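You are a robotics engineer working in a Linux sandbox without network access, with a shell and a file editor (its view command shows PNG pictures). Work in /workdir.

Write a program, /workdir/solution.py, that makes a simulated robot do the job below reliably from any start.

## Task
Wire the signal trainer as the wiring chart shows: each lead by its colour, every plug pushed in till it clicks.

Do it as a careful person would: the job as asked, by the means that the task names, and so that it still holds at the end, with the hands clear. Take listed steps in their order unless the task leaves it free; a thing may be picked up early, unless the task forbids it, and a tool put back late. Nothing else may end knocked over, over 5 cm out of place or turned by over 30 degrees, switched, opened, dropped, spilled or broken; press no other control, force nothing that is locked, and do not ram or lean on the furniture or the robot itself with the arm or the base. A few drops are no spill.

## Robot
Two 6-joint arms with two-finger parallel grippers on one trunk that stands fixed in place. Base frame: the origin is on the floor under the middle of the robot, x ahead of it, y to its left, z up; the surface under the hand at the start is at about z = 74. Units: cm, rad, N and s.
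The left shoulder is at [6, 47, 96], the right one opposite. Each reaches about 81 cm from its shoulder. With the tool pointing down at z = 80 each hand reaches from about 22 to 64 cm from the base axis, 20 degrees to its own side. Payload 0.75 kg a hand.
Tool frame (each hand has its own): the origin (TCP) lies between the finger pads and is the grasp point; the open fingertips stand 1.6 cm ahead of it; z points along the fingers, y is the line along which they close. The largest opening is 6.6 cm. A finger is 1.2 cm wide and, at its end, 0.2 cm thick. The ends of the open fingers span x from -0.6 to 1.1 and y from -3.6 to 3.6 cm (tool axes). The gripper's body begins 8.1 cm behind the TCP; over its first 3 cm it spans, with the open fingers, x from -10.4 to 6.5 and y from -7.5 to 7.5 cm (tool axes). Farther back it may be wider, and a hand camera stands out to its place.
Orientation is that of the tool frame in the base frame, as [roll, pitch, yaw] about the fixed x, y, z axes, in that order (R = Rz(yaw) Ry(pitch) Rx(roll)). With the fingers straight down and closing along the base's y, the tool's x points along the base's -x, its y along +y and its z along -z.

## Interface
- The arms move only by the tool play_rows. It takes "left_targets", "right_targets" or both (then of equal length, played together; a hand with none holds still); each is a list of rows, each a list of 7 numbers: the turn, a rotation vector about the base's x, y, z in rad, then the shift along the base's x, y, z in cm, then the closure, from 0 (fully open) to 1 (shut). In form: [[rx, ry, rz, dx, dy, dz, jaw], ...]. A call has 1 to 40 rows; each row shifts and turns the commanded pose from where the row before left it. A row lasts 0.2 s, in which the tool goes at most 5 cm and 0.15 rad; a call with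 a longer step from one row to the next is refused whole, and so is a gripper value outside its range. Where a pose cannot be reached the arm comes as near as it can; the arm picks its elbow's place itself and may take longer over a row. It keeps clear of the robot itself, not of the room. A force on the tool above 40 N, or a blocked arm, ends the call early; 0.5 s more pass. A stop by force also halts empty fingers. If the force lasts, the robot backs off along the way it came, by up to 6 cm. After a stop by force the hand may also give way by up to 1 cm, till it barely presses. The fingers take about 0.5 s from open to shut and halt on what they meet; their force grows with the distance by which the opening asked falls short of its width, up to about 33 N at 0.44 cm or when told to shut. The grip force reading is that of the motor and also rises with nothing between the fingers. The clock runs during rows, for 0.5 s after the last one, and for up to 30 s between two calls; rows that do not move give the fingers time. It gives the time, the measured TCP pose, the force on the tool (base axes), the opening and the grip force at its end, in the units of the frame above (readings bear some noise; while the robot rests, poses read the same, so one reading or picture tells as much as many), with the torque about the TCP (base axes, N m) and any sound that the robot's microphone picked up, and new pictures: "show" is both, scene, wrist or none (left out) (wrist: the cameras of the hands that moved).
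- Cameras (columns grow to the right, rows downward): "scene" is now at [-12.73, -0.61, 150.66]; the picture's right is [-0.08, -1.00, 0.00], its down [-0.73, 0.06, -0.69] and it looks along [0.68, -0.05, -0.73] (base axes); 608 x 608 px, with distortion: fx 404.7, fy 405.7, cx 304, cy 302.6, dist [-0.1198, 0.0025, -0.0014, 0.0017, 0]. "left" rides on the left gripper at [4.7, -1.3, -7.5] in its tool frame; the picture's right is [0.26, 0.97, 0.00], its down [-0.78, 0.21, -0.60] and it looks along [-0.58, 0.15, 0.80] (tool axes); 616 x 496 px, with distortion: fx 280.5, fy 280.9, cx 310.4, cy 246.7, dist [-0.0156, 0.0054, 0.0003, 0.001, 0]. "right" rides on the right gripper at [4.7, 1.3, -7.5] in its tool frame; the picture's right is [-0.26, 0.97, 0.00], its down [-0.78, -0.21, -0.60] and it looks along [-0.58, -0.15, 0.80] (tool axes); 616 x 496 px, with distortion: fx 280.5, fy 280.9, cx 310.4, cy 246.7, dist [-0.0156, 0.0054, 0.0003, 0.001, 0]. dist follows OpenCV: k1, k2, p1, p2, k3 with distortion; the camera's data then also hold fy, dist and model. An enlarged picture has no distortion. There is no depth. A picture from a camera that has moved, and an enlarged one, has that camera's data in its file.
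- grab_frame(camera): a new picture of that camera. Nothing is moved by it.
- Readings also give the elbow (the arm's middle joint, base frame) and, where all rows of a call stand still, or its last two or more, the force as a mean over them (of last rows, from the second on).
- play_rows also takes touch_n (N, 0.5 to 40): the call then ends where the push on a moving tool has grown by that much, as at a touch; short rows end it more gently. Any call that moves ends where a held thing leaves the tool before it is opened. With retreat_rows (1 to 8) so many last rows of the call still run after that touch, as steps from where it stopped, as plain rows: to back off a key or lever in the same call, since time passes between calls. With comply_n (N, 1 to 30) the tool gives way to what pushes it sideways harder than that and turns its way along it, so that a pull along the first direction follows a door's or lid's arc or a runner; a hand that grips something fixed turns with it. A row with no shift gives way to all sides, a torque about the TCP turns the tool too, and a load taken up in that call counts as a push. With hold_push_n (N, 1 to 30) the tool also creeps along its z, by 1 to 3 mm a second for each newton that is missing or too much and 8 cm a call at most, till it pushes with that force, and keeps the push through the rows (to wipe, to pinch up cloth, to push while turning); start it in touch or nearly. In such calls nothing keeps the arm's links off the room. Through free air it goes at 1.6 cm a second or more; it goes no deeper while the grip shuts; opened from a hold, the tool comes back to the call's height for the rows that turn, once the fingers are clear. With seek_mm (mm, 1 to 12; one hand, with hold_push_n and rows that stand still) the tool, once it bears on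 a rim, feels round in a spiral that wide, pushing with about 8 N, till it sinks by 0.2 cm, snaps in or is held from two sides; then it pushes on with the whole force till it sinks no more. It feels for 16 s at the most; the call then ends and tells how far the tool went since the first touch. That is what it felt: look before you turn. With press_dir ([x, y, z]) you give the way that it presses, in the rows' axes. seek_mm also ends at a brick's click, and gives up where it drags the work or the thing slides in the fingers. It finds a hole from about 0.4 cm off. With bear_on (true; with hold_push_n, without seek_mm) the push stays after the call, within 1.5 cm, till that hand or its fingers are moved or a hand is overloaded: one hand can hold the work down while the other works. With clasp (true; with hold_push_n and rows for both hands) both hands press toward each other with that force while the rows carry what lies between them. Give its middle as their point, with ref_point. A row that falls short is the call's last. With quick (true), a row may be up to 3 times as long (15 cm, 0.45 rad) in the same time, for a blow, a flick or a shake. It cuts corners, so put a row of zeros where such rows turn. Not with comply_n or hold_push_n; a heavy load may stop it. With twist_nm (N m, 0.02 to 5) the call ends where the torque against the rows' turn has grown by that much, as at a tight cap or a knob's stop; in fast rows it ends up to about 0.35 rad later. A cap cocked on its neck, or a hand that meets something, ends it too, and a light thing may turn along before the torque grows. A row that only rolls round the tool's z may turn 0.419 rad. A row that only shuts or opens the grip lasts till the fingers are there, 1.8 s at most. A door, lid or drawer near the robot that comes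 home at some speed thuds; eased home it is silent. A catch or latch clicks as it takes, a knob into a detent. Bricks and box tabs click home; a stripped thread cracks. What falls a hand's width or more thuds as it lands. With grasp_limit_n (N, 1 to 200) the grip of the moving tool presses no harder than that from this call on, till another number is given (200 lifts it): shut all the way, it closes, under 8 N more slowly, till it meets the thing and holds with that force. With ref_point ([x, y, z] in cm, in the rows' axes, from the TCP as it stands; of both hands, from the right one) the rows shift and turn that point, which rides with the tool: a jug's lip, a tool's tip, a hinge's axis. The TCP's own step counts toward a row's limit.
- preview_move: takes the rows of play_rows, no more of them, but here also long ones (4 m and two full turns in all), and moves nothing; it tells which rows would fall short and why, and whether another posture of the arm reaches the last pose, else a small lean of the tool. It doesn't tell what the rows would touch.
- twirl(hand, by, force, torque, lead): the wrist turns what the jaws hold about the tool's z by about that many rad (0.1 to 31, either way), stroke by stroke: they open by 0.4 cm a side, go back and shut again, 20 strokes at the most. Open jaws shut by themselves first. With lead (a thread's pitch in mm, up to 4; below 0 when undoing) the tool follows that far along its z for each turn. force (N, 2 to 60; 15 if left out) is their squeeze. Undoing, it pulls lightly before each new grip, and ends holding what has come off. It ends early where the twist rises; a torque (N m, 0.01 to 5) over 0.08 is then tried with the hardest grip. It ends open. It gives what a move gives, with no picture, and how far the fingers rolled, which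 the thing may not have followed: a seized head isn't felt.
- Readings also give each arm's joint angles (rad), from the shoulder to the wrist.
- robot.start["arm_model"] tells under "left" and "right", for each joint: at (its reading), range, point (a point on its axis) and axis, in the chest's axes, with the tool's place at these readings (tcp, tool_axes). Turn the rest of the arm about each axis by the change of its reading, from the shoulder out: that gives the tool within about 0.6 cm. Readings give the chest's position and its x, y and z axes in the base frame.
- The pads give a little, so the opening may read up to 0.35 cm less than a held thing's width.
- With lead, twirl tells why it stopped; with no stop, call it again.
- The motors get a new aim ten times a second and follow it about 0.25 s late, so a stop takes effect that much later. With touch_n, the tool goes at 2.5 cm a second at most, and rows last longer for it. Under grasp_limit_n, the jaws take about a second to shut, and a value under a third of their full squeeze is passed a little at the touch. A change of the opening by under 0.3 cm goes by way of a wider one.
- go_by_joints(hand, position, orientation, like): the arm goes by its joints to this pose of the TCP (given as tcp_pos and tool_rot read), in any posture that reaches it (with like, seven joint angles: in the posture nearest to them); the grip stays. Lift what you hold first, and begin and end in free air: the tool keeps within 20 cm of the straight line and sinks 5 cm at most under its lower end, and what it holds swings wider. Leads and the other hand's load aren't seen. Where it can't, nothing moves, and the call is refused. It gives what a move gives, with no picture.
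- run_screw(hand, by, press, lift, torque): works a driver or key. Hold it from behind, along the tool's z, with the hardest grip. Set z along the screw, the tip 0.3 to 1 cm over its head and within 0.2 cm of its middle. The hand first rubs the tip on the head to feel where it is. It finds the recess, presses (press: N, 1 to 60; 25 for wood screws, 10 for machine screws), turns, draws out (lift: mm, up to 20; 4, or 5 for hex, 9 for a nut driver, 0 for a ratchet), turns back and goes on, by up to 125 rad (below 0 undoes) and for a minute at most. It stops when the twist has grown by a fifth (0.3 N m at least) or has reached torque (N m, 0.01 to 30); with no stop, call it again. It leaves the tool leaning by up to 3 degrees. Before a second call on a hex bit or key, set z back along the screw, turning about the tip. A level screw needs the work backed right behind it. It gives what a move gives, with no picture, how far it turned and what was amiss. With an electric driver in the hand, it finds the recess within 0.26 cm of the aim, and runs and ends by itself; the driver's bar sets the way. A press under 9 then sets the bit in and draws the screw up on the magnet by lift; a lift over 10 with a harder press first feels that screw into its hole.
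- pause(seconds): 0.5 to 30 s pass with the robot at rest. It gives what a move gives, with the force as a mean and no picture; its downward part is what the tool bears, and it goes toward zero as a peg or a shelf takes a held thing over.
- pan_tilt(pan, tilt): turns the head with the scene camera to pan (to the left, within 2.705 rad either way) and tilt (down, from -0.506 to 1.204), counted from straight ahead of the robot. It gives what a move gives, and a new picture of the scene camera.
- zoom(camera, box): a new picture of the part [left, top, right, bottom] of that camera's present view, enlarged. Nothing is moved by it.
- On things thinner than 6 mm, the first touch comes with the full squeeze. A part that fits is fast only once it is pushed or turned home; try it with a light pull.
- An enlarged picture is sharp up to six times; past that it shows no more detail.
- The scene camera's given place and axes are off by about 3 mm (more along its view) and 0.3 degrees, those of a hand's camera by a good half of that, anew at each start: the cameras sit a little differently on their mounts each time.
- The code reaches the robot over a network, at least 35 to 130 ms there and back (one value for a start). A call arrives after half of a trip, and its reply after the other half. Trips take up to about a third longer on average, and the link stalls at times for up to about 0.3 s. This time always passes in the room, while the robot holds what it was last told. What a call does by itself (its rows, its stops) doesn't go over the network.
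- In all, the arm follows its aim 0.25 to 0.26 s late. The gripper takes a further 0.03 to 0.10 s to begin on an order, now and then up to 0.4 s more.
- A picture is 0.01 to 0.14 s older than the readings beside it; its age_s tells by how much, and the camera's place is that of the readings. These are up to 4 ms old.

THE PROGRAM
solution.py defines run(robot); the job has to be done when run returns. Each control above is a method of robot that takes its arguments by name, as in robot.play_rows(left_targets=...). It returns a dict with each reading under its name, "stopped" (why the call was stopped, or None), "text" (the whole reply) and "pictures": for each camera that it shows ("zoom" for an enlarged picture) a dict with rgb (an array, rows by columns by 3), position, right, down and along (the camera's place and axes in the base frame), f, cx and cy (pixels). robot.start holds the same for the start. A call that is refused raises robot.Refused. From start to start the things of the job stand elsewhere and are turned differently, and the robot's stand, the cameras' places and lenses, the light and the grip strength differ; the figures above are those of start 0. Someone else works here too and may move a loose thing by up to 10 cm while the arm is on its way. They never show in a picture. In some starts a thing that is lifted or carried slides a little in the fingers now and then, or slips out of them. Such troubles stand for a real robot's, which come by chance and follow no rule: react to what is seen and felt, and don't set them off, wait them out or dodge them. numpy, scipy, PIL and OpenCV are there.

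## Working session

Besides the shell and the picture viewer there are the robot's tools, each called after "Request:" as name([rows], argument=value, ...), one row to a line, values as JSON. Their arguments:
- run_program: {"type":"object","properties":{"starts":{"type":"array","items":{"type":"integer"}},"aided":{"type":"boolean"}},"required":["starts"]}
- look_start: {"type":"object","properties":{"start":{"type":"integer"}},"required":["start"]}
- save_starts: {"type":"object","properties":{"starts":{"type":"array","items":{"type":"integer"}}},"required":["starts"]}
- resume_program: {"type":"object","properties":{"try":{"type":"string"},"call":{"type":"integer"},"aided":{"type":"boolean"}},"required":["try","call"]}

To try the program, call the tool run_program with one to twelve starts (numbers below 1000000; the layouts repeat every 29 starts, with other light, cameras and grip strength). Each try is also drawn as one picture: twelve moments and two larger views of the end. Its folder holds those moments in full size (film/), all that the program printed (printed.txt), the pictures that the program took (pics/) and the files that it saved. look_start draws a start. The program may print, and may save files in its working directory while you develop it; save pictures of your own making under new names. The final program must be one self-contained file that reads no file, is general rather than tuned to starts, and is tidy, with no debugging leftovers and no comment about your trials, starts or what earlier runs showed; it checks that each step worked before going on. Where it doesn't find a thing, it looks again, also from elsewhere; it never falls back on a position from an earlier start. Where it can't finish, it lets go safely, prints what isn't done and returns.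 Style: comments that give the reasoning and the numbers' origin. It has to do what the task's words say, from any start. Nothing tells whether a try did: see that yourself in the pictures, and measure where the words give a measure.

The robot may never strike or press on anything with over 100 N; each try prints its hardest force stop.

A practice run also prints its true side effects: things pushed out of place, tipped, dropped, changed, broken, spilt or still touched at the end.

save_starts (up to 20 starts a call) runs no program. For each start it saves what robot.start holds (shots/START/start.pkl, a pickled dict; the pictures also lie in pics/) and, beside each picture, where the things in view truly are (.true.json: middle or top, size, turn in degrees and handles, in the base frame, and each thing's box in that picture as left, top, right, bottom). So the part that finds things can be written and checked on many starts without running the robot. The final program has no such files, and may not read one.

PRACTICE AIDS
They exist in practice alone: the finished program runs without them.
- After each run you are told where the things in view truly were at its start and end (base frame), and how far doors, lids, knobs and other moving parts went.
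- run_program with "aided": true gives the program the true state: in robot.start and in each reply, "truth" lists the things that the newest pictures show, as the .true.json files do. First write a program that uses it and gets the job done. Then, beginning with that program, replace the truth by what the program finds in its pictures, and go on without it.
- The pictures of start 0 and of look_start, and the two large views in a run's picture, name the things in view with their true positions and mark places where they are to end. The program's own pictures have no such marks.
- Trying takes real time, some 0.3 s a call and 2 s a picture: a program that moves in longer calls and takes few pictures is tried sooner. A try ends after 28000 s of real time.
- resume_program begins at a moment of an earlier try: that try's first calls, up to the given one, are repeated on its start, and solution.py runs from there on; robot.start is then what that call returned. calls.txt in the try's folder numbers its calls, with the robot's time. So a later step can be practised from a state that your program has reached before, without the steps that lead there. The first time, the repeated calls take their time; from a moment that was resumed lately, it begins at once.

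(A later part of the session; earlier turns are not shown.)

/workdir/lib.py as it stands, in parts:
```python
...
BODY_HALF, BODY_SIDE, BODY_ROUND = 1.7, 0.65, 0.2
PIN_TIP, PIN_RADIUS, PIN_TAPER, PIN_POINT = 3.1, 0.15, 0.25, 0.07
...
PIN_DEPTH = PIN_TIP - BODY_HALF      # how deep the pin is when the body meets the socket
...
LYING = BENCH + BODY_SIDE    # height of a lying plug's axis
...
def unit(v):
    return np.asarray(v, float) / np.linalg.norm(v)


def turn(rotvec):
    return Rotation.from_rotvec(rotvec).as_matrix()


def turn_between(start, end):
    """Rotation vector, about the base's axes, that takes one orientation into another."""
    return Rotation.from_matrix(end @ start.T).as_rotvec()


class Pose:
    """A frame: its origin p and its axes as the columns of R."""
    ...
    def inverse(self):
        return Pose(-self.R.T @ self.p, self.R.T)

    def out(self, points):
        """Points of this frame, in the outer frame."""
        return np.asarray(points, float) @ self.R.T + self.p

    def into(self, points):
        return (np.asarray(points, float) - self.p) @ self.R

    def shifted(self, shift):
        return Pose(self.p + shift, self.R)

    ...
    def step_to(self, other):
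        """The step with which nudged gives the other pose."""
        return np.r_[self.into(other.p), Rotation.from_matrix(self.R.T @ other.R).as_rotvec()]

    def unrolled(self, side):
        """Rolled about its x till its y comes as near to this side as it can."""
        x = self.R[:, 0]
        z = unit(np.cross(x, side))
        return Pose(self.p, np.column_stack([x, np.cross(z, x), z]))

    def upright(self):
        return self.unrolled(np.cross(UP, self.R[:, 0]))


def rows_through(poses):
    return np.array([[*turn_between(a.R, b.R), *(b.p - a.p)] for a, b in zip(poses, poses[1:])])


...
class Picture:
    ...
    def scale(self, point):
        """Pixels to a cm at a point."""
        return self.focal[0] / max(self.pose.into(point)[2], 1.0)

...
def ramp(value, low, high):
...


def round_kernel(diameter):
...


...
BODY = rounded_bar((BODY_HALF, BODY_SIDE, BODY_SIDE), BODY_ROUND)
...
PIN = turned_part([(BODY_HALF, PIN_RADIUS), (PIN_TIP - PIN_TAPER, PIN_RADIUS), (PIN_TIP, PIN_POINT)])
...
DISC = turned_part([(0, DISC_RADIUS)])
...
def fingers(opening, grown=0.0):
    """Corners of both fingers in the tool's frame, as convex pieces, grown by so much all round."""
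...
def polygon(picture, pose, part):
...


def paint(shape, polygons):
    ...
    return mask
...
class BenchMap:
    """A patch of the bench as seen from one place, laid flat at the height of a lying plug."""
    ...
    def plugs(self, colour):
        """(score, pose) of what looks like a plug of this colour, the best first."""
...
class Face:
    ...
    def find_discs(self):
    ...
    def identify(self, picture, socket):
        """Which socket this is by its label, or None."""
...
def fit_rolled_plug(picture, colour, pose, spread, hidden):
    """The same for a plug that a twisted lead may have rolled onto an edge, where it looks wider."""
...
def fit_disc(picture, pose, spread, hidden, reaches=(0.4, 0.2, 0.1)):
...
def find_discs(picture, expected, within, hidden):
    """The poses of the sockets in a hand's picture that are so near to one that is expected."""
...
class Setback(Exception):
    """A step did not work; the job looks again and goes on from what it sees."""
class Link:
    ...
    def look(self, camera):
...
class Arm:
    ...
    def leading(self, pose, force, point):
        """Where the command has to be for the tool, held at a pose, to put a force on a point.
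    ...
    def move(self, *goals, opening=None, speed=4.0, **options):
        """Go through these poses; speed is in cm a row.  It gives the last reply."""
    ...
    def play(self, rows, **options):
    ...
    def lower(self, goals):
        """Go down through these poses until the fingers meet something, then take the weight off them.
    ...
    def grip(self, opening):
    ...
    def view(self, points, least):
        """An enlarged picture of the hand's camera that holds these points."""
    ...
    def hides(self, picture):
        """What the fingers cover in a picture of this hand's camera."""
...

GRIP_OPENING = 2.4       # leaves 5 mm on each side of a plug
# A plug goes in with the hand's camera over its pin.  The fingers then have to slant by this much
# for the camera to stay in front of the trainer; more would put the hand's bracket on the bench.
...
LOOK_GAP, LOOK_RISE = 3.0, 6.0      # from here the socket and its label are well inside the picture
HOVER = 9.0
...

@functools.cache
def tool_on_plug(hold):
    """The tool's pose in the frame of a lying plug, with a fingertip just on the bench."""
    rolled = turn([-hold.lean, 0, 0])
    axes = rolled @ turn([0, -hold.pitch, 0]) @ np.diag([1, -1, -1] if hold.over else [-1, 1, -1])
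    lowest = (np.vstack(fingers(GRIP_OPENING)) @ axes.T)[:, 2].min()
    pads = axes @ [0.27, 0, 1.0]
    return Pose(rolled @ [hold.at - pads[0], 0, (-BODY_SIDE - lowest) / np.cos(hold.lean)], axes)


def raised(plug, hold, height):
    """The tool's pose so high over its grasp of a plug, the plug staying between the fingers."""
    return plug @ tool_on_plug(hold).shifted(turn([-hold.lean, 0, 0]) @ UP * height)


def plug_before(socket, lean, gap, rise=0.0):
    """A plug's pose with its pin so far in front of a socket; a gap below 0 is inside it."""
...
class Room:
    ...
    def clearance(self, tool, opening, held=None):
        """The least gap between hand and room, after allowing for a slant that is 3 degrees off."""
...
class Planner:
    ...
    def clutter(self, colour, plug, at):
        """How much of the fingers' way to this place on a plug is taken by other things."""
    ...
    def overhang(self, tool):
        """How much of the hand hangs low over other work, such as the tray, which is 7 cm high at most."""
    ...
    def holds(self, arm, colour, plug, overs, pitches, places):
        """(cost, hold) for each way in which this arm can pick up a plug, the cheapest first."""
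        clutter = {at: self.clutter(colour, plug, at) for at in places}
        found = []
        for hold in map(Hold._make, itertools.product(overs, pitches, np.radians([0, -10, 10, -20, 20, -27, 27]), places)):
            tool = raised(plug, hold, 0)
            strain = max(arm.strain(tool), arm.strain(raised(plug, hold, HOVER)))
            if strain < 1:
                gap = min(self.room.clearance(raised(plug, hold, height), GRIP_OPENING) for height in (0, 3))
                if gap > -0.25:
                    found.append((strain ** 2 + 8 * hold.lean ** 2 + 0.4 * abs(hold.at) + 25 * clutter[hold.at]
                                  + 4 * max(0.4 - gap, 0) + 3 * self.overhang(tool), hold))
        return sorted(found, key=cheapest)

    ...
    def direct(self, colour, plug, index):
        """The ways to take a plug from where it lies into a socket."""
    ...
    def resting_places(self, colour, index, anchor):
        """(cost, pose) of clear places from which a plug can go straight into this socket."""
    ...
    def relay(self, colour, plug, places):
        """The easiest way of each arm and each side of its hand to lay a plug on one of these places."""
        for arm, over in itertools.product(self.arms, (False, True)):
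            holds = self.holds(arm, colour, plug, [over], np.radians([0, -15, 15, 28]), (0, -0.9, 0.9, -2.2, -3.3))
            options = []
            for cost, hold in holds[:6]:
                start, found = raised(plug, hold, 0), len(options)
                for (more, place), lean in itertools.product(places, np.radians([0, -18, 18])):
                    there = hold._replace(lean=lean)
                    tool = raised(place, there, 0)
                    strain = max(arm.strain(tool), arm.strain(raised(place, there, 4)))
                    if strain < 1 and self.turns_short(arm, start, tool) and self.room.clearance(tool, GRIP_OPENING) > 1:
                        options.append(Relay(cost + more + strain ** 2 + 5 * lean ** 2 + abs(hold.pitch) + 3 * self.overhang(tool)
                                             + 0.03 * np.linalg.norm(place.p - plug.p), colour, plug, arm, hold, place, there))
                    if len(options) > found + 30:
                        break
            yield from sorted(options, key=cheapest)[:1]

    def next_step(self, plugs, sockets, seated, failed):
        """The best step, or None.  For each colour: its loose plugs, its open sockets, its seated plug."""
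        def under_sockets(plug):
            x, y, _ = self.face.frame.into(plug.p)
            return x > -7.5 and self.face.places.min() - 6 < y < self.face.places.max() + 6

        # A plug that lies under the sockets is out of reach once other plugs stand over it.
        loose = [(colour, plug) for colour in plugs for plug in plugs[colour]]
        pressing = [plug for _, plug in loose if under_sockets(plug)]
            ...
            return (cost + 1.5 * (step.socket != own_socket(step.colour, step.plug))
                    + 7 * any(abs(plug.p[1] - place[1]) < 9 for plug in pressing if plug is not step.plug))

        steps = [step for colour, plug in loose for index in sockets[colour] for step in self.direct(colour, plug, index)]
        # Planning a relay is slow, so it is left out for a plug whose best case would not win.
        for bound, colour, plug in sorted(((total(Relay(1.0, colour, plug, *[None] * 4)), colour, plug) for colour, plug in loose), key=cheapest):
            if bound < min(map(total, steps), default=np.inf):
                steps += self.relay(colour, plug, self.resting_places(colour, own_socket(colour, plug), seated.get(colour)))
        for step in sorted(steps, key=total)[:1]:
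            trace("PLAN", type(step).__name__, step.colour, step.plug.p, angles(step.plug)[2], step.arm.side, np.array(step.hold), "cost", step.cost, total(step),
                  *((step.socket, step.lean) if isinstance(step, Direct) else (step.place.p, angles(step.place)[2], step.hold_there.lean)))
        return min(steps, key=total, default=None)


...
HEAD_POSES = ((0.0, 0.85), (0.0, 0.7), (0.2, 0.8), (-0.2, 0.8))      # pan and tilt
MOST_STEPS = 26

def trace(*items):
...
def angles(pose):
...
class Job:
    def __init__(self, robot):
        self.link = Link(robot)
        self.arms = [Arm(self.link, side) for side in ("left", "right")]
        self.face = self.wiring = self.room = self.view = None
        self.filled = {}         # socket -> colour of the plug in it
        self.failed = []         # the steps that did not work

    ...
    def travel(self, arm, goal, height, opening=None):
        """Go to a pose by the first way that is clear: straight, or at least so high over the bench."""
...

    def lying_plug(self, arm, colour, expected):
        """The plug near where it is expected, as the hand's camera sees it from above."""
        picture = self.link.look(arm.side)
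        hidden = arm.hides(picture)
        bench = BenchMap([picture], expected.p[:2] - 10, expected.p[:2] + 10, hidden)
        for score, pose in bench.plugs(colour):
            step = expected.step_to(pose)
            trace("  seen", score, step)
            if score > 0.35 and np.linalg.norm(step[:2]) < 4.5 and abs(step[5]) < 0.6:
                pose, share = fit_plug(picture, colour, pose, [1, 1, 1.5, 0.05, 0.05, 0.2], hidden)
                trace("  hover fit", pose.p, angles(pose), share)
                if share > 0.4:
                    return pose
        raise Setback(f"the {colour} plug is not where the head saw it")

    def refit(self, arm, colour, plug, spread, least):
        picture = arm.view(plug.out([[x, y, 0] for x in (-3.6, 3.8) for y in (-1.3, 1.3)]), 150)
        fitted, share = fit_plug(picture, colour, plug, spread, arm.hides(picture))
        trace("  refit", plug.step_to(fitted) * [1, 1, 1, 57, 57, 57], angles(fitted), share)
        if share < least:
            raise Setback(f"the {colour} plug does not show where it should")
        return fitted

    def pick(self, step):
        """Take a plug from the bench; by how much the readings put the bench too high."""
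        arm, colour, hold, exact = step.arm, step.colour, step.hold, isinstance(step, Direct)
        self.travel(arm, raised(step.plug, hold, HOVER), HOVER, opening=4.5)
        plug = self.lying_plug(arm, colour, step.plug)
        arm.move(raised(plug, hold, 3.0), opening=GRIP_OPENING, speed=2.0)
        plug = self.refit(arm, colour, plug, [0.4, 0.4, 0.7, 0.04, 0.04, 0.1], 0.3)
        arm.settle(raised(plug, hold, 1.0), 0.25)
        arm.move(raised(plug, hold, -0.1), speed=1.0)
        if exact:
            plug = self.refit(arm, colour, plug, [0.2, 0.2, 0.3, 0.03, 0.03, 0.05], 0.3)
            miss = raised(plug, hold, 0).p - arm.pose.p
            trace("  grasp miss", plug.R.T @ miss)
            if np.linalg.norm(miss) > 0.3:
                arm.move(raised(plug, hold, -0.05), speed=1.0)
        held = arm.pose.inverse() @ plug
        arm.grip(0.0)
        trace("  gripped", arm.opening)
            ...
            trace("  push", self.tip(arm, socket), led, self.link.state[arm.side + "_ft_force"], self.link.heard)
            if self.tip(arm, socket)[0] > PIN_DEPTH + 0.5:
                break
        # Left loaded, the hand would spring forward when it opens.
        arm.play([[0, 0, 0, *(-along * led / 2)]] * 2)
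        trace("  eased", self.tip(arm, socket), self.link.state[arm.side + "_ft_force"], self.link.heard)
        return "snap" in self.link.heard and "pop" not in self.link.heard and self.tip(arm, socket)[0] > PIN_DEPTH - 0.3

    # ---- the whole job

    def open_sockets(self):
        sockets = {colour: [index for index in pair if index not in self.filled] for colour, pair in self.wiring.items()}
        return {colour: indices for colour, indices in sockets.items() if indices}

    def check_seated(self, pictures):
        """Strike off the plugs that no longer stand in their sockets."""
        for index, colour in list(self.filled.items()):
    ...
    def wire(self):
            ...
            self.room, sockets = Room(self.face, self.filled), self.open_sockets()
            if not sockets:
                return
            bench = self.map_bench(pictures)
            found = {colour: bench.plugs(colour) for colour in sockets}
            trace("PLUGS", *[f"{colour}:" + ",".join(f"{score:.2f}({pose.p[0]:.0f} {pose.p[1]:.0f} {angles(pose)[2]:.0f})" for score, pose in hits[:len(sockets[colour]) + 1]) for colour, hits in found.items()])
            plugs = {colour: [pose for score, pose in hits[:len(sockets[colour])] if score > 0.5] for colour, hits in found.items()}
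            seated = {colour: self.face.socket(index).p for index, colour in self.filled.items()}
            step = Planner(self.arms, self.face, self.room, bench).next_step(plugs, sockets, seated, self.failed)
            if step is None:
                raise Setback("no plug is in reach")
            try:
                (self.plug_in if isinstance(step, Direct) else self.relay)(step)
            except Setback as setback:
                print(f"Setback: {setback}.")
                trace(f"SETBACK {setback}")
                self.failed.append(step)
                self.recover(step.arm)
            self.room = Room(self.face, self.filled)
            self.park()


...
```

```bash
cd /workdir && python3 - <<'E'
def sub(f,a,b):
    s=open(f).read(); assert s.count(a)==1,(f,a,s.count(a)); open(f,'w').write(s.replace(a,b))
def cut(f,a,b,new):
    s=open(f).read(); i=s.index(a); j=s.index(b,i); open(f,'w').write(s[:i]+new+s[j:])
P='src/g_plan.py'
sub(P,'''GRIP_OPENING = 2.4       # leaves 5 mm on each side of a plug
''','''GRIP_OPENING = 2.4       # leaves 5 mm on each side of a plug's body
CONE_OPENING = 1.6       # and the same beside its cone
''')
sub(P,'''@functools.cache
def tool_on_plug''','''def opening_for(hold):
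    return CONE_OPENING if hold.at < -2.5 else GRIP_OPENING


@functools.cache
def tool_on_plug''')
sub(P,"lowest = (np.vstack(fingers(GRIP_OPENING))","lowest = (np.vstack(fingers(opening_for(hold)))")
sub(P,'''    return plug @ tool_on_plug(hold).shifted''','''    return plug.upright() @ tool_on_plug(hold).shifted''')
sub(P,'''                gap = min(self.room.clearance(raised(plug, hold, height), GRIP_OPENING) for height in (0, 3))
                if gap > -0.25:
                    found.append((strain ** 2 + 8 * hold.lean ** 2 + 0.4 * abs(hold.at) + 25 * clutter[hold.at]
                                  + 4 * max(0.4 - gap, 0) + 3 * self.overhang(tool), hold))''',
'''                gap = min(self.room.clearance(raised(plug, hold, height), opening_for(hold)) for height in (0, 3))
                if gap > -0.25:
                    found.append((strain ** 2 + 8 * hold.lean ** 2 + 0.3 * abs(hold.at) + 25 * clutter[hold.at]
                                  + 7 * max(0.55 - gap, 0) + 3 * self.overhang(tool), hold))''')
sub(P,"(0, -0.9, 0.9, -2.2, -3.3))","(0, -0.9, 0.9, -2.7, -3.5))")
cut(P,'''    def next_step(''','''        for step in sorted(steps, key=total)[:1]:''','''    def next_step(self, plugs, sockets, seated, past):
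        """The best step, or None.  For each colour: its loose plugs, its open sockets, its seated plug.

        past holds the steps that put no plug in; they are not repeated lightly."""
        def under_sockets(plug):
            x, y, _ = self.face.frame.into(plug.p)
            return x > -7.5 and self.face.places.min() - 6 < y < self.face.places.max() + 6

        loose = [(colour, plug) for colour in plugs for plug in plugs[colour]]
        pressing = [plug for _, plug in loose if under_sockets(plug)]

        def own_socket(colour, plug):
            """Of a lead's two ends, the left one is for the left socket."""
            return sorted(sockets[colour])[-1 if any(other.p[1] > plug.p[1] for other in plugs[colour]) else 0]

        def urgency(colour, plug):
            """A lead with one end in is finished first, before another one sweeps it aside.  A plug
            under the sockets is out of reach once others stand over it; one near the edge may fall."""
            return 4 * (colour in seated) + 3 * under_sockets(plug) + 2.5 * ramp(plug.p[0], BENCH_EDGE + 9, BENCH_EDGE + 4)

        def shove(step, goal):
            """A lead is stiff: brought within 35 cm of its loose end, it pushes that end away."""
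            cost = 0
            for other in (other.p for other in plugs[step.colour] if other is not step.plug):
                push = max(min(35, np.linalg.norm(other - step.plug.p)) - np.linalg.norm(other - goal), 0)
                cost += 0.1 * push + (push > 2) * 0.7 * max(BENCH_EDGE + 8 - (other + push * unit(other - goal))[0], 0)
            return cost

        def total(step):
            cost = step.cost - urgency(step.colour, step.plug)
            for old in past:
                if old.colour == step.colour and np.linalg.norm(old.plug.p - step.plug.p) < 5:
                    cost += 0.5 + (type(old) is type(step)) * (1 + 2 * (old.arm is step.arm and old.hold == step.hold))
            if isinstance(step, Relay):
                return cost + 2.5 + shove(step, step.place.p)
            place = self.face.socket(step.socket).p
            return (cost + shove(step, place) + 1.5 * (step.socket != own_socket(step.colour, step.plug))
                    + 7 * any(abs(plug.p[1] - place[1]) < 9 for plug in pressing if plug is not step.plug))

        steps = [step for colour, plug in loose for index in sockets[colour] for step in self.direct(colour, plug, index)]
        for colour, plug in sorted(loose, key=lambda pair: -urgency(*pair)):
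            # A relay is no use to a plug that can easily go straight in.  Planning one is slow, so
            # it is also left out where its best case would not win.
            index = own_socket(colour, plug)
            easy = any(step.plug is plug and step.socket == index and step.cost < 2 for step in steps if isinstance(step, Direct))
            tried = any(old.colour == colour and np.linalg.norm(old.plug.p - plug.p) < 5 for old in past if isinstance(old, Direct))
            if (tried or not easy) and 3.3 - urgency(colour, plug) < min(map(total, steps), default=np.inf):
                steps += self.relay(colour, plug, self.resting_places(colour, index, seated.get(colour)))
''')
sub('src/a_geom.py','''UP = np''','''BENCH_EDGE = 19.0            # its front edge, measured from a hand's camera
UP = np''')

J='src/h_job.py'
sub(J,"self.failed = []         # the steps that did not work","self.past = []           # the steps that put no plug in")
cut(J,'''    def lying_plug(''','''    # ---- the whole job''','''    def lying_plug(self, arm, colour, expected):
        """The plug near where it is expected, as the hand's camera sees it from above."""
        picture = self.link.look(arm.side)
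        hidden = arm.hides(picture)
        bench = BenchMap([picture], expected.p[:2] - 10, expected.p[:2] + 10, hidden)
        for score, pose in bench.plugs(colour):
            step = expected.step_to(pose)
            if score > 0.35 and np.linalg.norm(step[:2]) < 4.5 and abs(step[5]) < 0.6:
                pose, share = fit_rolled_plug(picture, colour, pose, [1, 1, 1.5, 0.05, 0.1, 0.2], hidden)
                trace("  hover fit", score, pose.p, angles(pose), share)
                if share > 0.4:
                    return pose
        raise Setback(f"the {colour} plug is not where the head saw it")

    def refit(self, arm, colour, plug, spread, fit=fit_plug):
        picture = arm.view(plug.out([[x, y, 0] for x in (-3.6, 3.8) for y in (-1.3, 1.3)]), 150)
        fitted, share = fit(picture, colour, plug, spread, arm.hides(picture))
        trace("  refit", plug.step_to(fitted) * [1, 1, 1, 57, 57, 57], angles(fitted), share)
        if share < 0.28:
            raise Setback(f"the {colour} plug does not show where it should")
        return fitted

    def pick(self, step):
        """Take a plug from the bench; by how much the readings put the bench too high."""
        arm, colour, hold, exact = step.arm, step.colour, step.hold, isinstance(step, Direct)
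        self.travel(arm, raised(step.plug, hold, HOVER), HOVER, opening=4.5)
        plug = self.lying_plug(arm, colour, step.plug)
        arm.move(raised(plug, hold, 3.5), opening=opening_for(hold), speed=2.0)
        plug = self.refit(arm, colour, plug, [0.4, 0.4, 0.7, 0.04, 0.2, 0.1], fit_rolled_plug)
        arm.move(raised(plug, hold, 2.0), speed=1.0)
        # The camera's own mount leaves the plug's height up to 0.9 cm in doubt, so the bench is felt.
        arm.lower(raised(plug, hold, height) for height in (1.1, 0.4, -0.3))
        if exact:
            plug = self.refit(arm, colour, plug, [0.2, 0.2, 0.3, 0.04, 0.1, 0.05])
        miss = plug.upright().R.T @ (raised(plug, hold, 0).p - arm.pose.p)
        trace("  grasp miss", miss)
        held = arm.pose.inverse() @ plug
        arm.grip(0.0)
        trace("  gripped", arm.opening)
        # The body reads 1.2 cm across its flats and 1.7 across its edges.
        if not (1.08 if exact else 0.15) < arm.opening < 1.8:
            raise Setback(f"the fingers closed to {arm.opening} cm on the {colour} plug")
        # The pads centre the plug and turn it along themselves; on its flats they also square it up.
        pin = unit(held.R[:, 0] * [1, 0, 1])
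        arm.held = Pose(held.p * [1, 0, 1], turn(np.cross(held.R[:, 0], pin)) @ held.R)
        if arm.opening < 1.3:
            arm.held = arm.held.unrolled([0, -1 if hold.over else 1, 0])
        arm.move(arm.pose.shifted(raised(plug, hold, 3.0).p - raised(plug, hold, 0).p), speed=2.0)
        return plug.p[2] - miss[2] - LYING

    def let_go(self, arm):
        """Open just enough to free the plug, and draw the fingers back along themselves."""
        arm.held = None
        arm.grip(max(CONE_OPENING, arm.opening + 1.1) if arm.asked == 0 else arm.asked)
        arm.move(arm.pose.shifted(-4.5 * arm.pose.R[:, 2]), speed=1.5)

    def lay_down(self, arm, place, hold):
        self.travel(arm, raised(place, hold, 3.0), 7.0)
        arm.lower(raised(place, hold, height) for height in (1.4, 0.7, 0.0, -0.7))
        self.let_go(arm)

    def relay(self, step):
        self.lay_down(step.arm, step.place.shifted(UP * self.pick(step)), step.hold_there)

    def recover(self, step):
        """After a setback: lay what the hand holds back where it came from, and rise."""
        arm = step.arm
        for attempt in range(3):
            try:
                if arm.held is None or arm.opening < 0.15 or attempt == 2:
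                    return self.let_go(arm)
                depth = self.face.frame.into((arm.pose @ arm.held).out([PIN_TIP, 0, 0]))[0]
                if depth > -2 and isinstance(step, Direct):
                    arm.move(arm.pose.shifted(-3 * self.face.frame.R[:, 0]), speed=1.0)
                return self.lay_down(arm, step.plug, step.hold)
            except Setback as setback:
                print(f"While letting go, {setback}.")

    # ---- plugging in

    @staticmethod
    def covered(arm, picture):
        """What the fingers and the plug in them hide."""
        plug = arm.pose @ arm.held
        mask = paint(picture.rgb.shape[:2], [polygon(picture, plug, part) for part in (BODY, PIN)])
        return arm.hides(picture) | cv2.dilate(mask, round_kernel(0.2 * picture.scale(plug.p)))

    def socket_in_view(self, arm, index):
        """A socket's pose as the hand's camera sees it, or None.  It is known by the label over it."""
        expected = self.face.socket(index)
        picture = arm.view(expected.out([[x, y, z] for x in (-2, 2) for y in (-5, 5) for z in (-1, 3)]), 280)
        discs = find_discs(picture, expected, 4.5, self.covered(arm, picture))
        return next((pose for pose in discs if self.face.identify(picture, pose) == index), None)

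    def find_again(self, arm, socket):
        """After a longer move the socket may show 1.5 cm off, which is a third of the way to the next."""
        picture = arm.view(socket.out(DISC * 3), 150)
        for found in find_discs(picture, socket, 2.2, self.covered(arm, picture)):
            trace("  found", socket.step_to(found) * [1, 1, 1, 57, 57, 57], "tip", self.tip(arm, found))
            return found
        raise Setback("the socket does not show where it should")

    def refit_socket(self, arm, socket):
        picture = arm.view(socket.out(DISC * 1.5), 105)
        fitted, share = fit_disc(picture, socket, [0.2, 0.2, 0.2, 0.005, 0.02, 0.02], self.covered(arm, picture))
        trace("  disc", socket.step_to(fitted)[:3], share, "tip", self.tip(arm, fitted), angles(fitted.inverse() @ arm.pose @ arm.held))
        return fitted if share > 0.4 else self.find_again(arm, socket)

    @staticmethod
    def tip(arm, socket):
        """The pin's tip in the socket's frame: its depth, and how far it is left of the axis and over it."""
        return socket.into((arm.pose @ arm.held).out([PIN_TIP, 0, 0]))

    def plug_in(self, step):
        arm, touches = step.arm, []

        def tool(socket, gap, rise=0.0):
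            return plug_before(socket, step.lean, gap, rise) @ arm.held.unrolled([0, -1, 0]).inverse()

        self.pick(step)
        self.travel(arm, tool(self.face.socket(step.socket), LOOK_GAP, LOOK_RISE), HOVER)
        socket = self.socket_in_view(arm, step.socket)
        if socket is None:
            arm.move(tool(self.face.socket(step.socket), LOOK_GAP + 2, LOOK_RISE - 2), speed=1.5)
            socket = self.socket_in_view(arm, step.socket)
        if socket is None:
            raise Setback("the hand's camera does not find the socket")
        trace("  socket", self.face.socket(step.socket).step_to(socket) * [1, 1, 1, 57, 57, 57])
        arm.move(tool(socket, 3.2), tool(socket, 2.4), speed=1.5)
        for _ in range(4):
            self.measure_plug(arm, step.colour, touches)
            if self.room.clearance(tool(self.face.socket(step.socket), -PIN_DEPTH), arm.opening) < -0.6:
                raise Setback(f"the {step.colour} plug sits badly in the fingers")
            socket = self.find_again(arm, socket)
            # Going only forward keeps every joint on one side of its play.
            for gap in (1.4, 0.75, 0.35, 0.2):
                arm.move(tool(socket, gap), speed=0.25)
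                socket = self.refit_socket(arm, socket)
                if gap < 0.5 and np.linalg.norm(self.tip(arm, socket)[1:]) < 0.12:
                    break
            socket = self.enter(arm, socket)
            if self.tip(arm, socket)[0] < 0.2:
                touches.append(arm.pose.inverse() @ socket)
            elif self.push_home(arm, socket):
                self.filled[step.socket] = step.colour
                return self.let_go(arm)
            arm.move(arm.pose.shifted(-socket.R[:, 0] * (self.tip(arm, socket)[0] + 3.2)), tool(socket, 2.4), speed=1.0)
        raise Setback(f"the {step.colour} plug does not go in")

    def measure_plug(self, arm, colour, touches):
        """See where the plug sits in the fingers; it may have shifted on its way or against a rim.

        The plug's size tells its distance from the camera only to 2 mm, and seen from above that
        is the tip's height.  Where the tip has touched the trainer, the socket's disc tells better."""
        roll = 0.03 if arm.opening < 1.3 else 0.25
        held = arm.pose.inverse() @ self.refit(arm, colour, arm.pose @ arm.held, [0.4, 0.15, 0.3, roll, 0.12, 0.03])
        if touches:
            face, tip = touches[-1], held.out([PIN_TIP, 0, 0])
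            sight = unit(tip - arm.mount.p)
            farther = -face.into(tip)[0] / (sight @ face.R[:, 0])
            trace("  farther", farther)
            held = held.shifted(sight * np.clip(farther, -0.4, 0.4))
        arm.held = held

    def enter(self, arm, socket):
        """Steer the pin's tip at the hole and 4.5 mm on; the socket as it shows then."""
        tip = self.tip(arm, socket)
        arm.move(*(arm.pose.shifted(socket.R @ ([depth, 0, 0] - tip)) for depth in (max(tip[0], -0.1), 0.45)), speed=0.15)
        trace("  enter", self.tip(arm, socket), arm.force)
        return self.refit_socket(arm, socket)

    def push_home(self, arm, socket):
        """Push until the plug snaps in; whether it did.

        The pin slides freely for 9 mm; then its catch takes some 12 N."""
        along, start, entry = socket.R[:, 0], self.tip(arm, socket)[0], arm.pose

        def commands(first, last):
            """The commands from one (depth, force) to another, at 1.3 N a row."""
            for depth, force in np.linspace(first, last, max(int(abs(last[1] - first[1]) / 1.3), 3) + 1):
                pose = entry.shifted(along * (depth - start))
                yield arm.leading(pose, force * along, (pose @ arm.held).out([BODY_HALF, 0, 0]))

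        self.link.heard, stage = "", (start, 0)
        for goal in ((0.9, 3), (1.2, 8), (1.25, 12), (1.3, 15), (1.3, 18)):
            arm.play(rows_through(list(commands(stage, goal))))
            stage = goal
            trace("  push", goal, self.tip(arm, socket), np.degrees(turn_between(entry.R, arm.pose.R)), arm.force, self.link.heard)
            if "snap" in self.link.heard or not 0.6 < self.tip(arm, socket)[0] < PIN_DEPTH + 0.6:
                break
        # Left loaded, the hand would spring forward when it opens.
        arm.play(rows_through(list(commands(stage, (self.tip(arm, socket)[0], 0)))))
        trace("  eased", self.tip(arm, socket), arm.force, self.link.heard)
        return "snap" in self.link.heard and "pop" not in self.link.heard and self.tip(arm, socket)[0] > PIN_DEPTH - 0.35

''')
sub(J,"next_step(plugs, sockets, seated, self.failed)","next_step(plugs, sockets, seated, self.past)")
sub(J,'''                self.failed.append(step)
                self.recover(step.arm)
''','''                self.recover(step)
            if not isinstance(step, Direct) or step.socket not in self.filled:
                self.past.append(step)
''')
sub(J,"MOST_STEPS = 26","MOST_STEPS = 3")
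E
python3 build.py dev.py && python3 -m pyflakes lib.py; cat t16.py
```

```text
from t13 import *
import time,lib
for run in ('011_start0','011_start1','011_start4','011_start16'):
    L,face=setup(run); rb=R(); rb.start=L[0][2]; job=Job(rb); job.face=face; job.room=Room(face,{})
    job.wiring=read_chart(Picture(pic(L,9)),face)
    t=time.time(); bench=job.map_bench([Picture(pic(L,4)),Picture(pic(L,5))]); sockets=job.open_sockets()
    plugs={c:[p for s,p in bench.plugs(c)[:2] if s>0.5] for c in sockets}; t1=time.time()
    pl=Planner(job.arms,face,job.room,bench)
    print(run,[(k,[(round(c,1),a.side[0],round(l*57)) for c,a,l in pl.socket_ways(k)]) for k in range(11)])
    pl.next_step(plugs,sockets,{},[]); print(t1-t,time.time()-t1)
    t1=time.time()
    pl.next_step({'black':plugs['black'][:]},{'black':[8]},{},[]); 
    left=max(plugs['black'],key=lambda p:p.p[1])
    pl.next_step({'black':[left]},{'black':[8]},{'black':face.socket(9).p},[]); print(time.time()-t1)
python3.13: No module named pyflakes
```

```bash
cd /workdir; ls; wc -l src/*.py; cat src/a_geom.py
```

```text
bl.py
build.py
col.py
dev.py
exp_base.py
fr.py
fr2.py
fr3.py
g1.py
kin.py
lib.py
mont.py
pics
runs
shots
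solution.py
src
src_012
start0
t1.py
t10.py
t11.py
t12.py
t13.py
t14.py
t15.py
t16.py
t17.py
t18.py
t19.py
t2.py
t20.py
t21.py
t22.py
t3.py
t4.py
t5.py
t6.py
t7.py
t8.py
t9.py
v.py
x1.py
  169 src/a_geom.py
  116 src/b_shape.py
  130 src/c_bench.py
  157 src/d_trainer.py
   80 src/e_near.py
  181 src/f_arm.py
  241 src/g_plan.py
  364 src/h_job.py
 1438 total
"""Wire the signal trainer as its chart shows.

The head camera finds the sockets, reads the chart and finds the plugs.  The arms' readings are
off by up to 2 cm and 6 degrees, so a hand's own camera steers every grasp and every insertion.
Lengths are in cm, angles in rad unless a name or comment says degrees.
"""
import copy
import functools
import itertools
from collections import namedtuple

import cv2
import numpy as np
from scipy.ndimage import gaussian_filter1d, maximum_filter1d
from scipy.optimize import linear_sum_assignment
from scipy.spatial.transform import Rotation

BENCH = 74.0                 # height of the bench, from the job sheet
BENCH_EDGE = 19.0            # its front edge, measured from a hand's camera
UP = np.array([0.0, 0.0, 1.0])

# A plug, measured in enlarged pictures.  Its frame has the origin in the middle of the body and
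# x along the pin; the body is a square bar with rounded edges, the lead leaves through a cone.
BODY_HALF, BODY_SIDE, BODY_ROUND = 1.7, 0.65, 0.2
PIN_TIP, PIN_RADIUS, PIN_TAPER, PIN_POINT = 3.1, 0.15, 0.25, 0.07
CONE_END, CONE_WIDE, CONE_NARROW = -2.7, 0.42, 0.28
PIN_DEPTH = PIN_TIP - BODY_HALF      # how deep the pin is when the body meets the socket
LEAD_RADIUS = 0.2
LEAD_SPAN = 45.0             # from plug middle to plug middle with the lead pulled straight
LYING = BENCH + BODY_SIDE    # height of a lying plug's axis

# A socket is a dark disc with a bright ring round its hole, on an upright face of the trainer.
SOCKET_HEIGHT = BENCH + 3.6
DISC_RADIUS = 0.877
TRAINER_TOP = BENCH + 6.3


# ---------------------------------------------------------------- geometry

def unit(v):
    return np.asarray(v, float) / np.linalg.norm(v)


def turn(rotvec):
    return Rotation.from_rotvec(rotvec).as_matrix()


def turn_between(start, end):
    """Rotation vector, about the base's axes, that takes one orientation into another."""
    return Rotation.from_matrix(end @ start.T).as_rotvec()


class Pose:
    """A frame: its origin p and its axes as the columns of R."""

    def __init__(self, p, R):
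        self.p, self.R = np.array(p, float), np.array(R, float)

    def __matmul__(self, other):
        return Pose(self.p + self.R @ other.p, self.R @ other.R)

    def inverse(self):
        return Pose(-self.R.T @ self.p, self.R.T)

    def out(self, points):
        """Points of this frame, in the outer frame."""
        return np.asarray(points, float) @ self.R.T + self.p

    def into(self, points):
        return (np.asarray(points, float) - self.p) @ self.R

    def shifted(self, shift):
        return Pose(self.p + shift, self.R)

    def nudged(self, step):
        """Shifted by step[:3] and turned by step[3:], both in its own axes."""
        return self @ Pose(step[:3], turn(step[3:]))

    def step_to(self, other):
        """The step with which nudged gives the other pose."""
        return np.r_[self.into(other.p), Rotation.from_matrix(self.R.T @ other.R).as_rotvec()]

    def unrolled(self, side):
        """Rolled about its x till its y comes as near to this side as it can."""
        x = self.R[:, 0]
        z = unit(np.cross(x, side))
        return Pose(self.p, np.column_stack([x, np.cross(z, x), z]))

    def upright(self):
        return self.unrolled(np.cross(UP, self.R[:, 0]))


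def rows_through(poses):
    return np.array([[*turn_between(a.R, b.R), *(b.p - a.p)] for a, b in zip(poses, poses[1:])])


def level_pose(x, y, z, heading):
    return Pose([x, y, z], turn(UP * heading))


class Picture:
    """One picture with its camera.  The camera's frame has x right, y down and z ahead."""

    def __init__(self, data):
        self.rgb = np.ascontiguousarray(data["rgb"], dtype=np.uint8)
        self.height, self.width = self.rgb.shape[:2]
        axes = np.array([data["right"], data["down"], data["along"]], float).T
        self.pose = Pose(data["position"], Rotation.from_matrix(axes).as_matrix())
        self.focal = np.array([data["f"], data.get("fy", data["f"])], float)
        self.centre = np.array([data["cx"], data["cy"]], float)
        self.dist = np.array(data.get("dist", np.zeros(5)), float)

    def project(self, points):
        local = self.pose.into(points)
        depth = np.maximum(local[..., 2], 1e-3)
        x, y = np.clip(local[..., 0] / depth, -20, 20), np.clip(local[..., 1] / depth, -20, 20)
        k1, k2, p1, p2, k3 = self.dist
        r2 = np.minimum(x * x + y * y, 2.0)      # farther out than any corner, the lens model folds back
        radial = 1 + r2 * (k1 + r2 * (k2 + r2 * k3))
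        u = x * radial + 2 * p1 * x * y + p2 * (r2 + 2 * x * x)
        v = y * radial + p1 * (r2 + 2 * y * y) + 2 * p2 * x * y
        return np.stack([u, v], -1) * self.focal + self.centre

    def rays(self, pixels):
        flat = ((np.asarray(pixels, float) - self.centre) / self.focal).reshape(-1, 1, 2)
        flat = cv2.undistortPoints(flat, np.eye(3), self.dist).reshape(-1, 2)
        return np.c_[flat, np.ones(len(flat))] @ self.pose.R.T

    def scale(self, point):
        """Pixels to a cm at a point."""
        return self.focal[0] / max(self.pose.into(point)[2], 1.0)

    def on_level(self, pixels, z):
        """Where the rays through these pixels meet the level z."""
        rays = self.rays(pixels)
        return self.pose.p + rays * ((z - self.pose.p[2]) / rays[:, 2])[:, None]

    def shows(self, pixels, margin=1):
        u, v = pixels[..., 0], pixels[..., 1]
        return (u >= margin) & (v >= margin) & (u < self.width - 1 - margin) & (v < self.height - 1 - margin)

    def sample(self, points):
        """The colours at a grid of points in space, and which of them are in view."""
        pixels = self.project(points).astype(np.float32)
        return cv2.remap(self.rgb, pixels, None, cv2.INTER_LINEAR), self.shows(pixels)

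    def box_round(self, points, least):
        """A zoom box round these points, at least so many pixels wide and high."""
        pixels = self.project(points)
        return self.box(pixels.min(0), pixels.max(0), least)

    def box(self, low, high, least):
        size = np.array([self.width, self.height])
        half = np.minimum(np.maximum(high - low, least), size) / 2
        middle = np.clip((low + high) / 2, half, size - half)
        return [int(round(v)) for v in (*(middle - half), *(middle + half))]


def grey(rgb):
    return rgb.astype(np.float32) @ np.float32([0.3, 0.5, 0.2])


def ramp(value, low, high):
    return np.clip((value - low) / (high - low), 0, 1)


def round_kernel(diameter):
    size = int(round(diameter)) | 1
    return cv2.getStructuringElement(cv2.MORPH_ELLIPSE, (size, size))
```

```bash
cd /workdir; cat src/f_arm.py; cat dev.py; cat build.py
```

```text
# ---------------------------------------------------------------- the arms

WIDEST = 6.6
# How far waist, shoulder and elbow trail their command before they move, measured in small steps.
PLAY = np.array([0.003, 0.014, 0.006])
# Torque for each rad that the command leads waist, shoulder, elbow, forearm and wrist, in N cm,
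# from how the force reading grows when the hand is held back.
STIFFNESS = (5500, 26000, 22000, 2000, 9000)
Posture = namedtuple("Posture", "angles axes pivots forearm stretch bend droop roll")


class Setback(Exception):
    """A step did not work; the job looks again and goes on from what it sees."""


class Link:
    """The robot, with its newest readings."""

    def __init__(self, robot):
        self.robot, self.state, self.heard = robot, dict(robot.start), ""

    def call(self, name, **arguments):
        try:
            reply = getattr(self.robot, name)(**arguments)
        except self.robot.Refused as refusal:
            raise Setback(f"{name} was refused: {refusal}") from refusal
        self.state.update(reply)
        self.heard += f" {reply['heard']}" if "heard" in reply else ""
        return reply

    def look(self, camera):
        return Picture(self.call("grab_frame", camera=camera)["pictures"][camera])

    def zoom(self, camera, box):
        return Picture(self.call("zoom", camera=camera, box=box)["pictures"]["zoom"])


class Arm:
    def __init__(self, link, side):
        self.link, self.side, self.outward = link, side, 1 if side == "left" else -1
        start = link.state
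        model = start["arm_model"][side]
        chest = Pose(start["chest position"], np.array(start["chest axes"]).T)
        shoulder, elbow, wrist, tcp = chest.out([*np.array(model["point"])[[1, 3, 5]], model["tcp"]])
        self.shoulder = shoulder
        self.upper, self.fore, self.hand = np.linalg.norm([elbow - shoulder, wrist - elbow, tcp - wrist], axis=1)
        self.lens = Picture(start["pictures"][side])
        self.mount = self.pose.inverse() @ self.lens.pose
        self.asked = WIDEST
        self.slack = np.zeros(3)     # how far the command leads the first three joints
        self.held = None             # the pose of the plug in the fingers, in the tool's frame

    @property
    def pose(self):
        state = self.link.state
        return Pose(state[f"{self.side}_tcp_pos"], Rotation.from_euler("xyz", state[f"{self.side}_tool_rot"]).as_matrix())

    @property
    def opening(self):
        return self.link.state[f"{self.side}_opening"]

    @property
    def force(self):
        return np.array(self.link.state[f"{self.side}_ft_force"])

    def posture(self, pose):
        """How the arm stands, elbow up, with its tool at a pose."""
        tool = pose.R[:, 2]
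        span = pose.p - self.hand * tool - self.shoulder
        stretch = np.linalg.norm(span)
        ahead = unit(span * [1, 1, 0])
        across = np.array([ahead[1], -ahead[0], 0])
        rise = np.arcsin(span[2] / stretch)
        upper, fore = (rise + sign * np.arccos(np.clip((a * a + stretch ** 2 - b * b) / (2 * a * stretch), -1, 1))
                       for sign, a, b in ((1, self.upper, self.fore), (-1, self.fore, self.upper)))
        elbow = self.shoulder + self.upper * (np.cos(upper) * ahead + np.sin(upper) * UP)
        forearm, under = np.cos(fore) * ahead + np.sin(fore) * UP, np.sin(fore) * ahead - np.cos(fore) * UP
        return Posture(angles=np.array([np.arctan2(ahead[1], ahead[0]), upper, fore - upper]),
                       axes=np.array([UP, across, across]), pivots=np.array([self.shoulder, self.shoulder, elbow]),
                       forearm=forearm, stretch=stretch, bend=np.arccos(np.clip(tool @ forearm, -1, 1)), droop=tool @ under,
                       roll=np.arctan2(forearm @ pose.R[:, 1], -forearm @ pose.R[:, 0]))

    def strain(self, pose):
        """0 for an easy pose, 1 at the limit of what the arm is asked to do.

        The limits leave room for what the hand's camera corrects: the wrist reaches 60.6 cm, bends
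        by 2.2, rolls by 3.05 either way, and flips over where it is straight."""
        posture = self.posture(pose)
        return max(0, (posture.stretch - 49) / 7.5, (30 - posture.stretch) / 8, (0.5 - posture.droop) / 0.33,
                   (posture.bend - 1.8) / 0.28, (abs(posture.roll) - 2.55) / 0.33)

    def leading(self, pose, force, point):
        """Where the command has to be for the tool, held at a pose, to put a force on a point.

        The waist is far softer than the rest.  A command that simply lay ahead of the tool would
        push along the line from the shoulder instead, and jam a pin in its hole."""
        posture, wrist = self.posture(pose), pose.p - self.hand * pose.R[:, 2]
        axes = [*posture.axes, posture.forearm, unit(np.cross(posture.forearm, pose.R[:, 2]))]
        for axis, pivot, stiffness in reversed(list(zip(axes, [*posture.pivots, wrist, wrist], STIFFNESS))):
            lead = turn(axis * (np.cross(point - pivot, force) @ axis) / stiffness)
            pose = Pose(pivot + lead @ (pose.p - pivot), lead @ pose.R)
        return pose

    def way(self, start, goal, speed):
        """Poses, a row apart, along a straight line; the hand rolls the way that its joint allows."""
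        axis = np.cross(start.R[:, 2], goal.R[:, 2])
        swing = axis / max(np.linalg.norm(axis), 1e-9) * np.arctan2(np.linalg.norm(axis), start.R[:, 2] @ goal.R[:, 2])

        def at(part, twist):
            return Pose(start.p + part * (goal.p - start.p), turn(part * swing) @ start.R @ turn(part * twist * UP))

        rolls = np.unwrap([self.posture(at(part, 0)).roll for part in np.linspace(0, 1, 7)])
        twist = self.posture(goal).roll - rolls[-1]
        rows = max(np.linalg.norm(goal.p - start.p) / speed, np.hypot(np.linalg.norm(swing), twist) / 0.13)
        # Long ways begin and end with half steps, so that the soft joints do not swing past.
        steps = np.r_[0.5, np.ones(int(rows)), 0.5] if rows > 1 else np.ones(1)
        return [at(part, twist) for part in np.cumsum(steps) / steps.sum()]

    def rows(self, goals, speed):
        """The rows through these poses, and the turn of the first three joints that ends them."""
        poses = [self.pose]
        for goal in goals:
            poses += self.way(poses[-1], goal, speed)
        rows = rows_through(poses)
        end = self.posture(poses[-1])
        last = end.angles - self.posture(poses[max(len(poses) - 6, 0)]).angles
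        # A joint has to be led by its play before it follows, so that much is added to the way.
        extra = np.where(abs(last) > 0.001 + PLAY / 4, PLAY * np.sign(last) - self.slack, 0)
        lead = np.r_[extra @ end.axes, extra @ np.cross(end.axes, poses[-1].p - end.pivots)]
        rows[:5] += lead / min(len(rows), 5)
        return rows, last, extra

    def move(self, *goals, opening=None, speed=4.0, **options):
        """Go through these poses; speed is in cm a row.  It gives the last reply."""
        if opening is not None:
            self.asked = opening
        before = self.posture(self.pose).angles
        rows, last, extra = self.rows(goals, speed)
        for first in range(0, len(rows), 40):
            reply = self.play(rows[first:first + 40], **options)
        now = self.posture(self.pose).angles
        if len(rows) > 5:
            self.slack = np.where(abs(last) > 0.003, PLAY * np.sign(last), self.slack + extra)
        else:
            went = now - before
            self.slack = np.where(abs(went) > 0.002, PLAY * np.sign(went), np.clip(self.slack + extra + last - went, -PLAY, PLAY))
        return reply

    def play(self, rows, **options):
        jaw = 1 - self.asked / WIDEST
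        reply = self.link.call("play_rows", **{f"{self.side}_targets": [[*map(float, row), jaw] for row in rows]}, **options)
        if reply["stopped"]:
            raise Setback(f"the {self.side} hand was stopped: {reply['stopped']}")
        return reply

    def lower(self, goals):
        """Go down through these poses until the fingers meet something, then take the weight off them.

        Going down through free air the upward force reads under 6 N; it grows by 16 N a cm."""
        for goal in goals:
            self.move(goal, speed=0.6)
            trace("  lower", goal.p - self.pose.p, self.force)
            if self.force[2] > 10:
                self.play([[0, 0, 0, *(UP * (self.force[2] - 4) / 16)]])
                break

    def grip(self, opening):
        self.asked = opening
        self.play(np.zeros((1, 6)))

    def view(self, points, least):
        """An enlarged picture of the hand's camera that holds these points."""
        lens = copy.copy(self.lens)
        lens.pose = self.pose @ self.mount
        return self.link.zoom(self.side, lens.box_round(points, least * np.array([1, lens.height / lens.width])))

    def hides(self, picture):
        """What the fingers cover in a picture of this hand's camera."""
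        return finger_mask(picture, self.pose, self.opening)


import pickle, traceback, time
np.set_printoptions(precision=2, suppress=True, linewidth=200)
LOG = []
OUT = open('trace.txt', 'w')
_call = Link.call
def logged(self, name, **k):
    r = _call(self, name, **k)
    r2 = {a: b for a, b in r.items()}
    if 'pictures' in r2:
        r2['pictures'] = {c: {**p, 'rgb': cv2.imencode('.png', np.ascontiguousarray(p['rgb']))[1].tobytes()} for c, p in r['pictures'].items()}
    LOG.append((name, k, r2))
    if r.get('heard') and r['heard'] != 'snap': trace('HEARD', r['heard'])
    return r
Link.call = logged
def trace(*items):
    print(f'[{len(LOG)-1}]', *(np.round(item, 2) if isinstance(item, (np.ndarray, float)) else item for item in items), file=OUT, flush=True)

_run = run
def run(robot):
    LOG.append(('start', {}, robot.start))
    try:
        _run(robot)
    except Exception:
        traceback.print_exc(file=OUT); print('CRASH')
    finally:
        OUT.flush()
        for part in range(0, len(LOG), 200):
            pickle.dump(LOG[part:part + 200], open(f'log{part // 200:02d}.pkl', 'wb'))
import glob,sys
src=''.join(open(f).read() for f in sorted(glob.glob('/workdir/src/[a-z]_*.py')))
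open('/workdir/lib.py','w').write(src)
if len(sys.argv)>1:
    extra=open(sys.argv[1]).read() if sys.argv[1]!='final' else ''
    open('/workdir/solution.py','w').write(src+extra)
```

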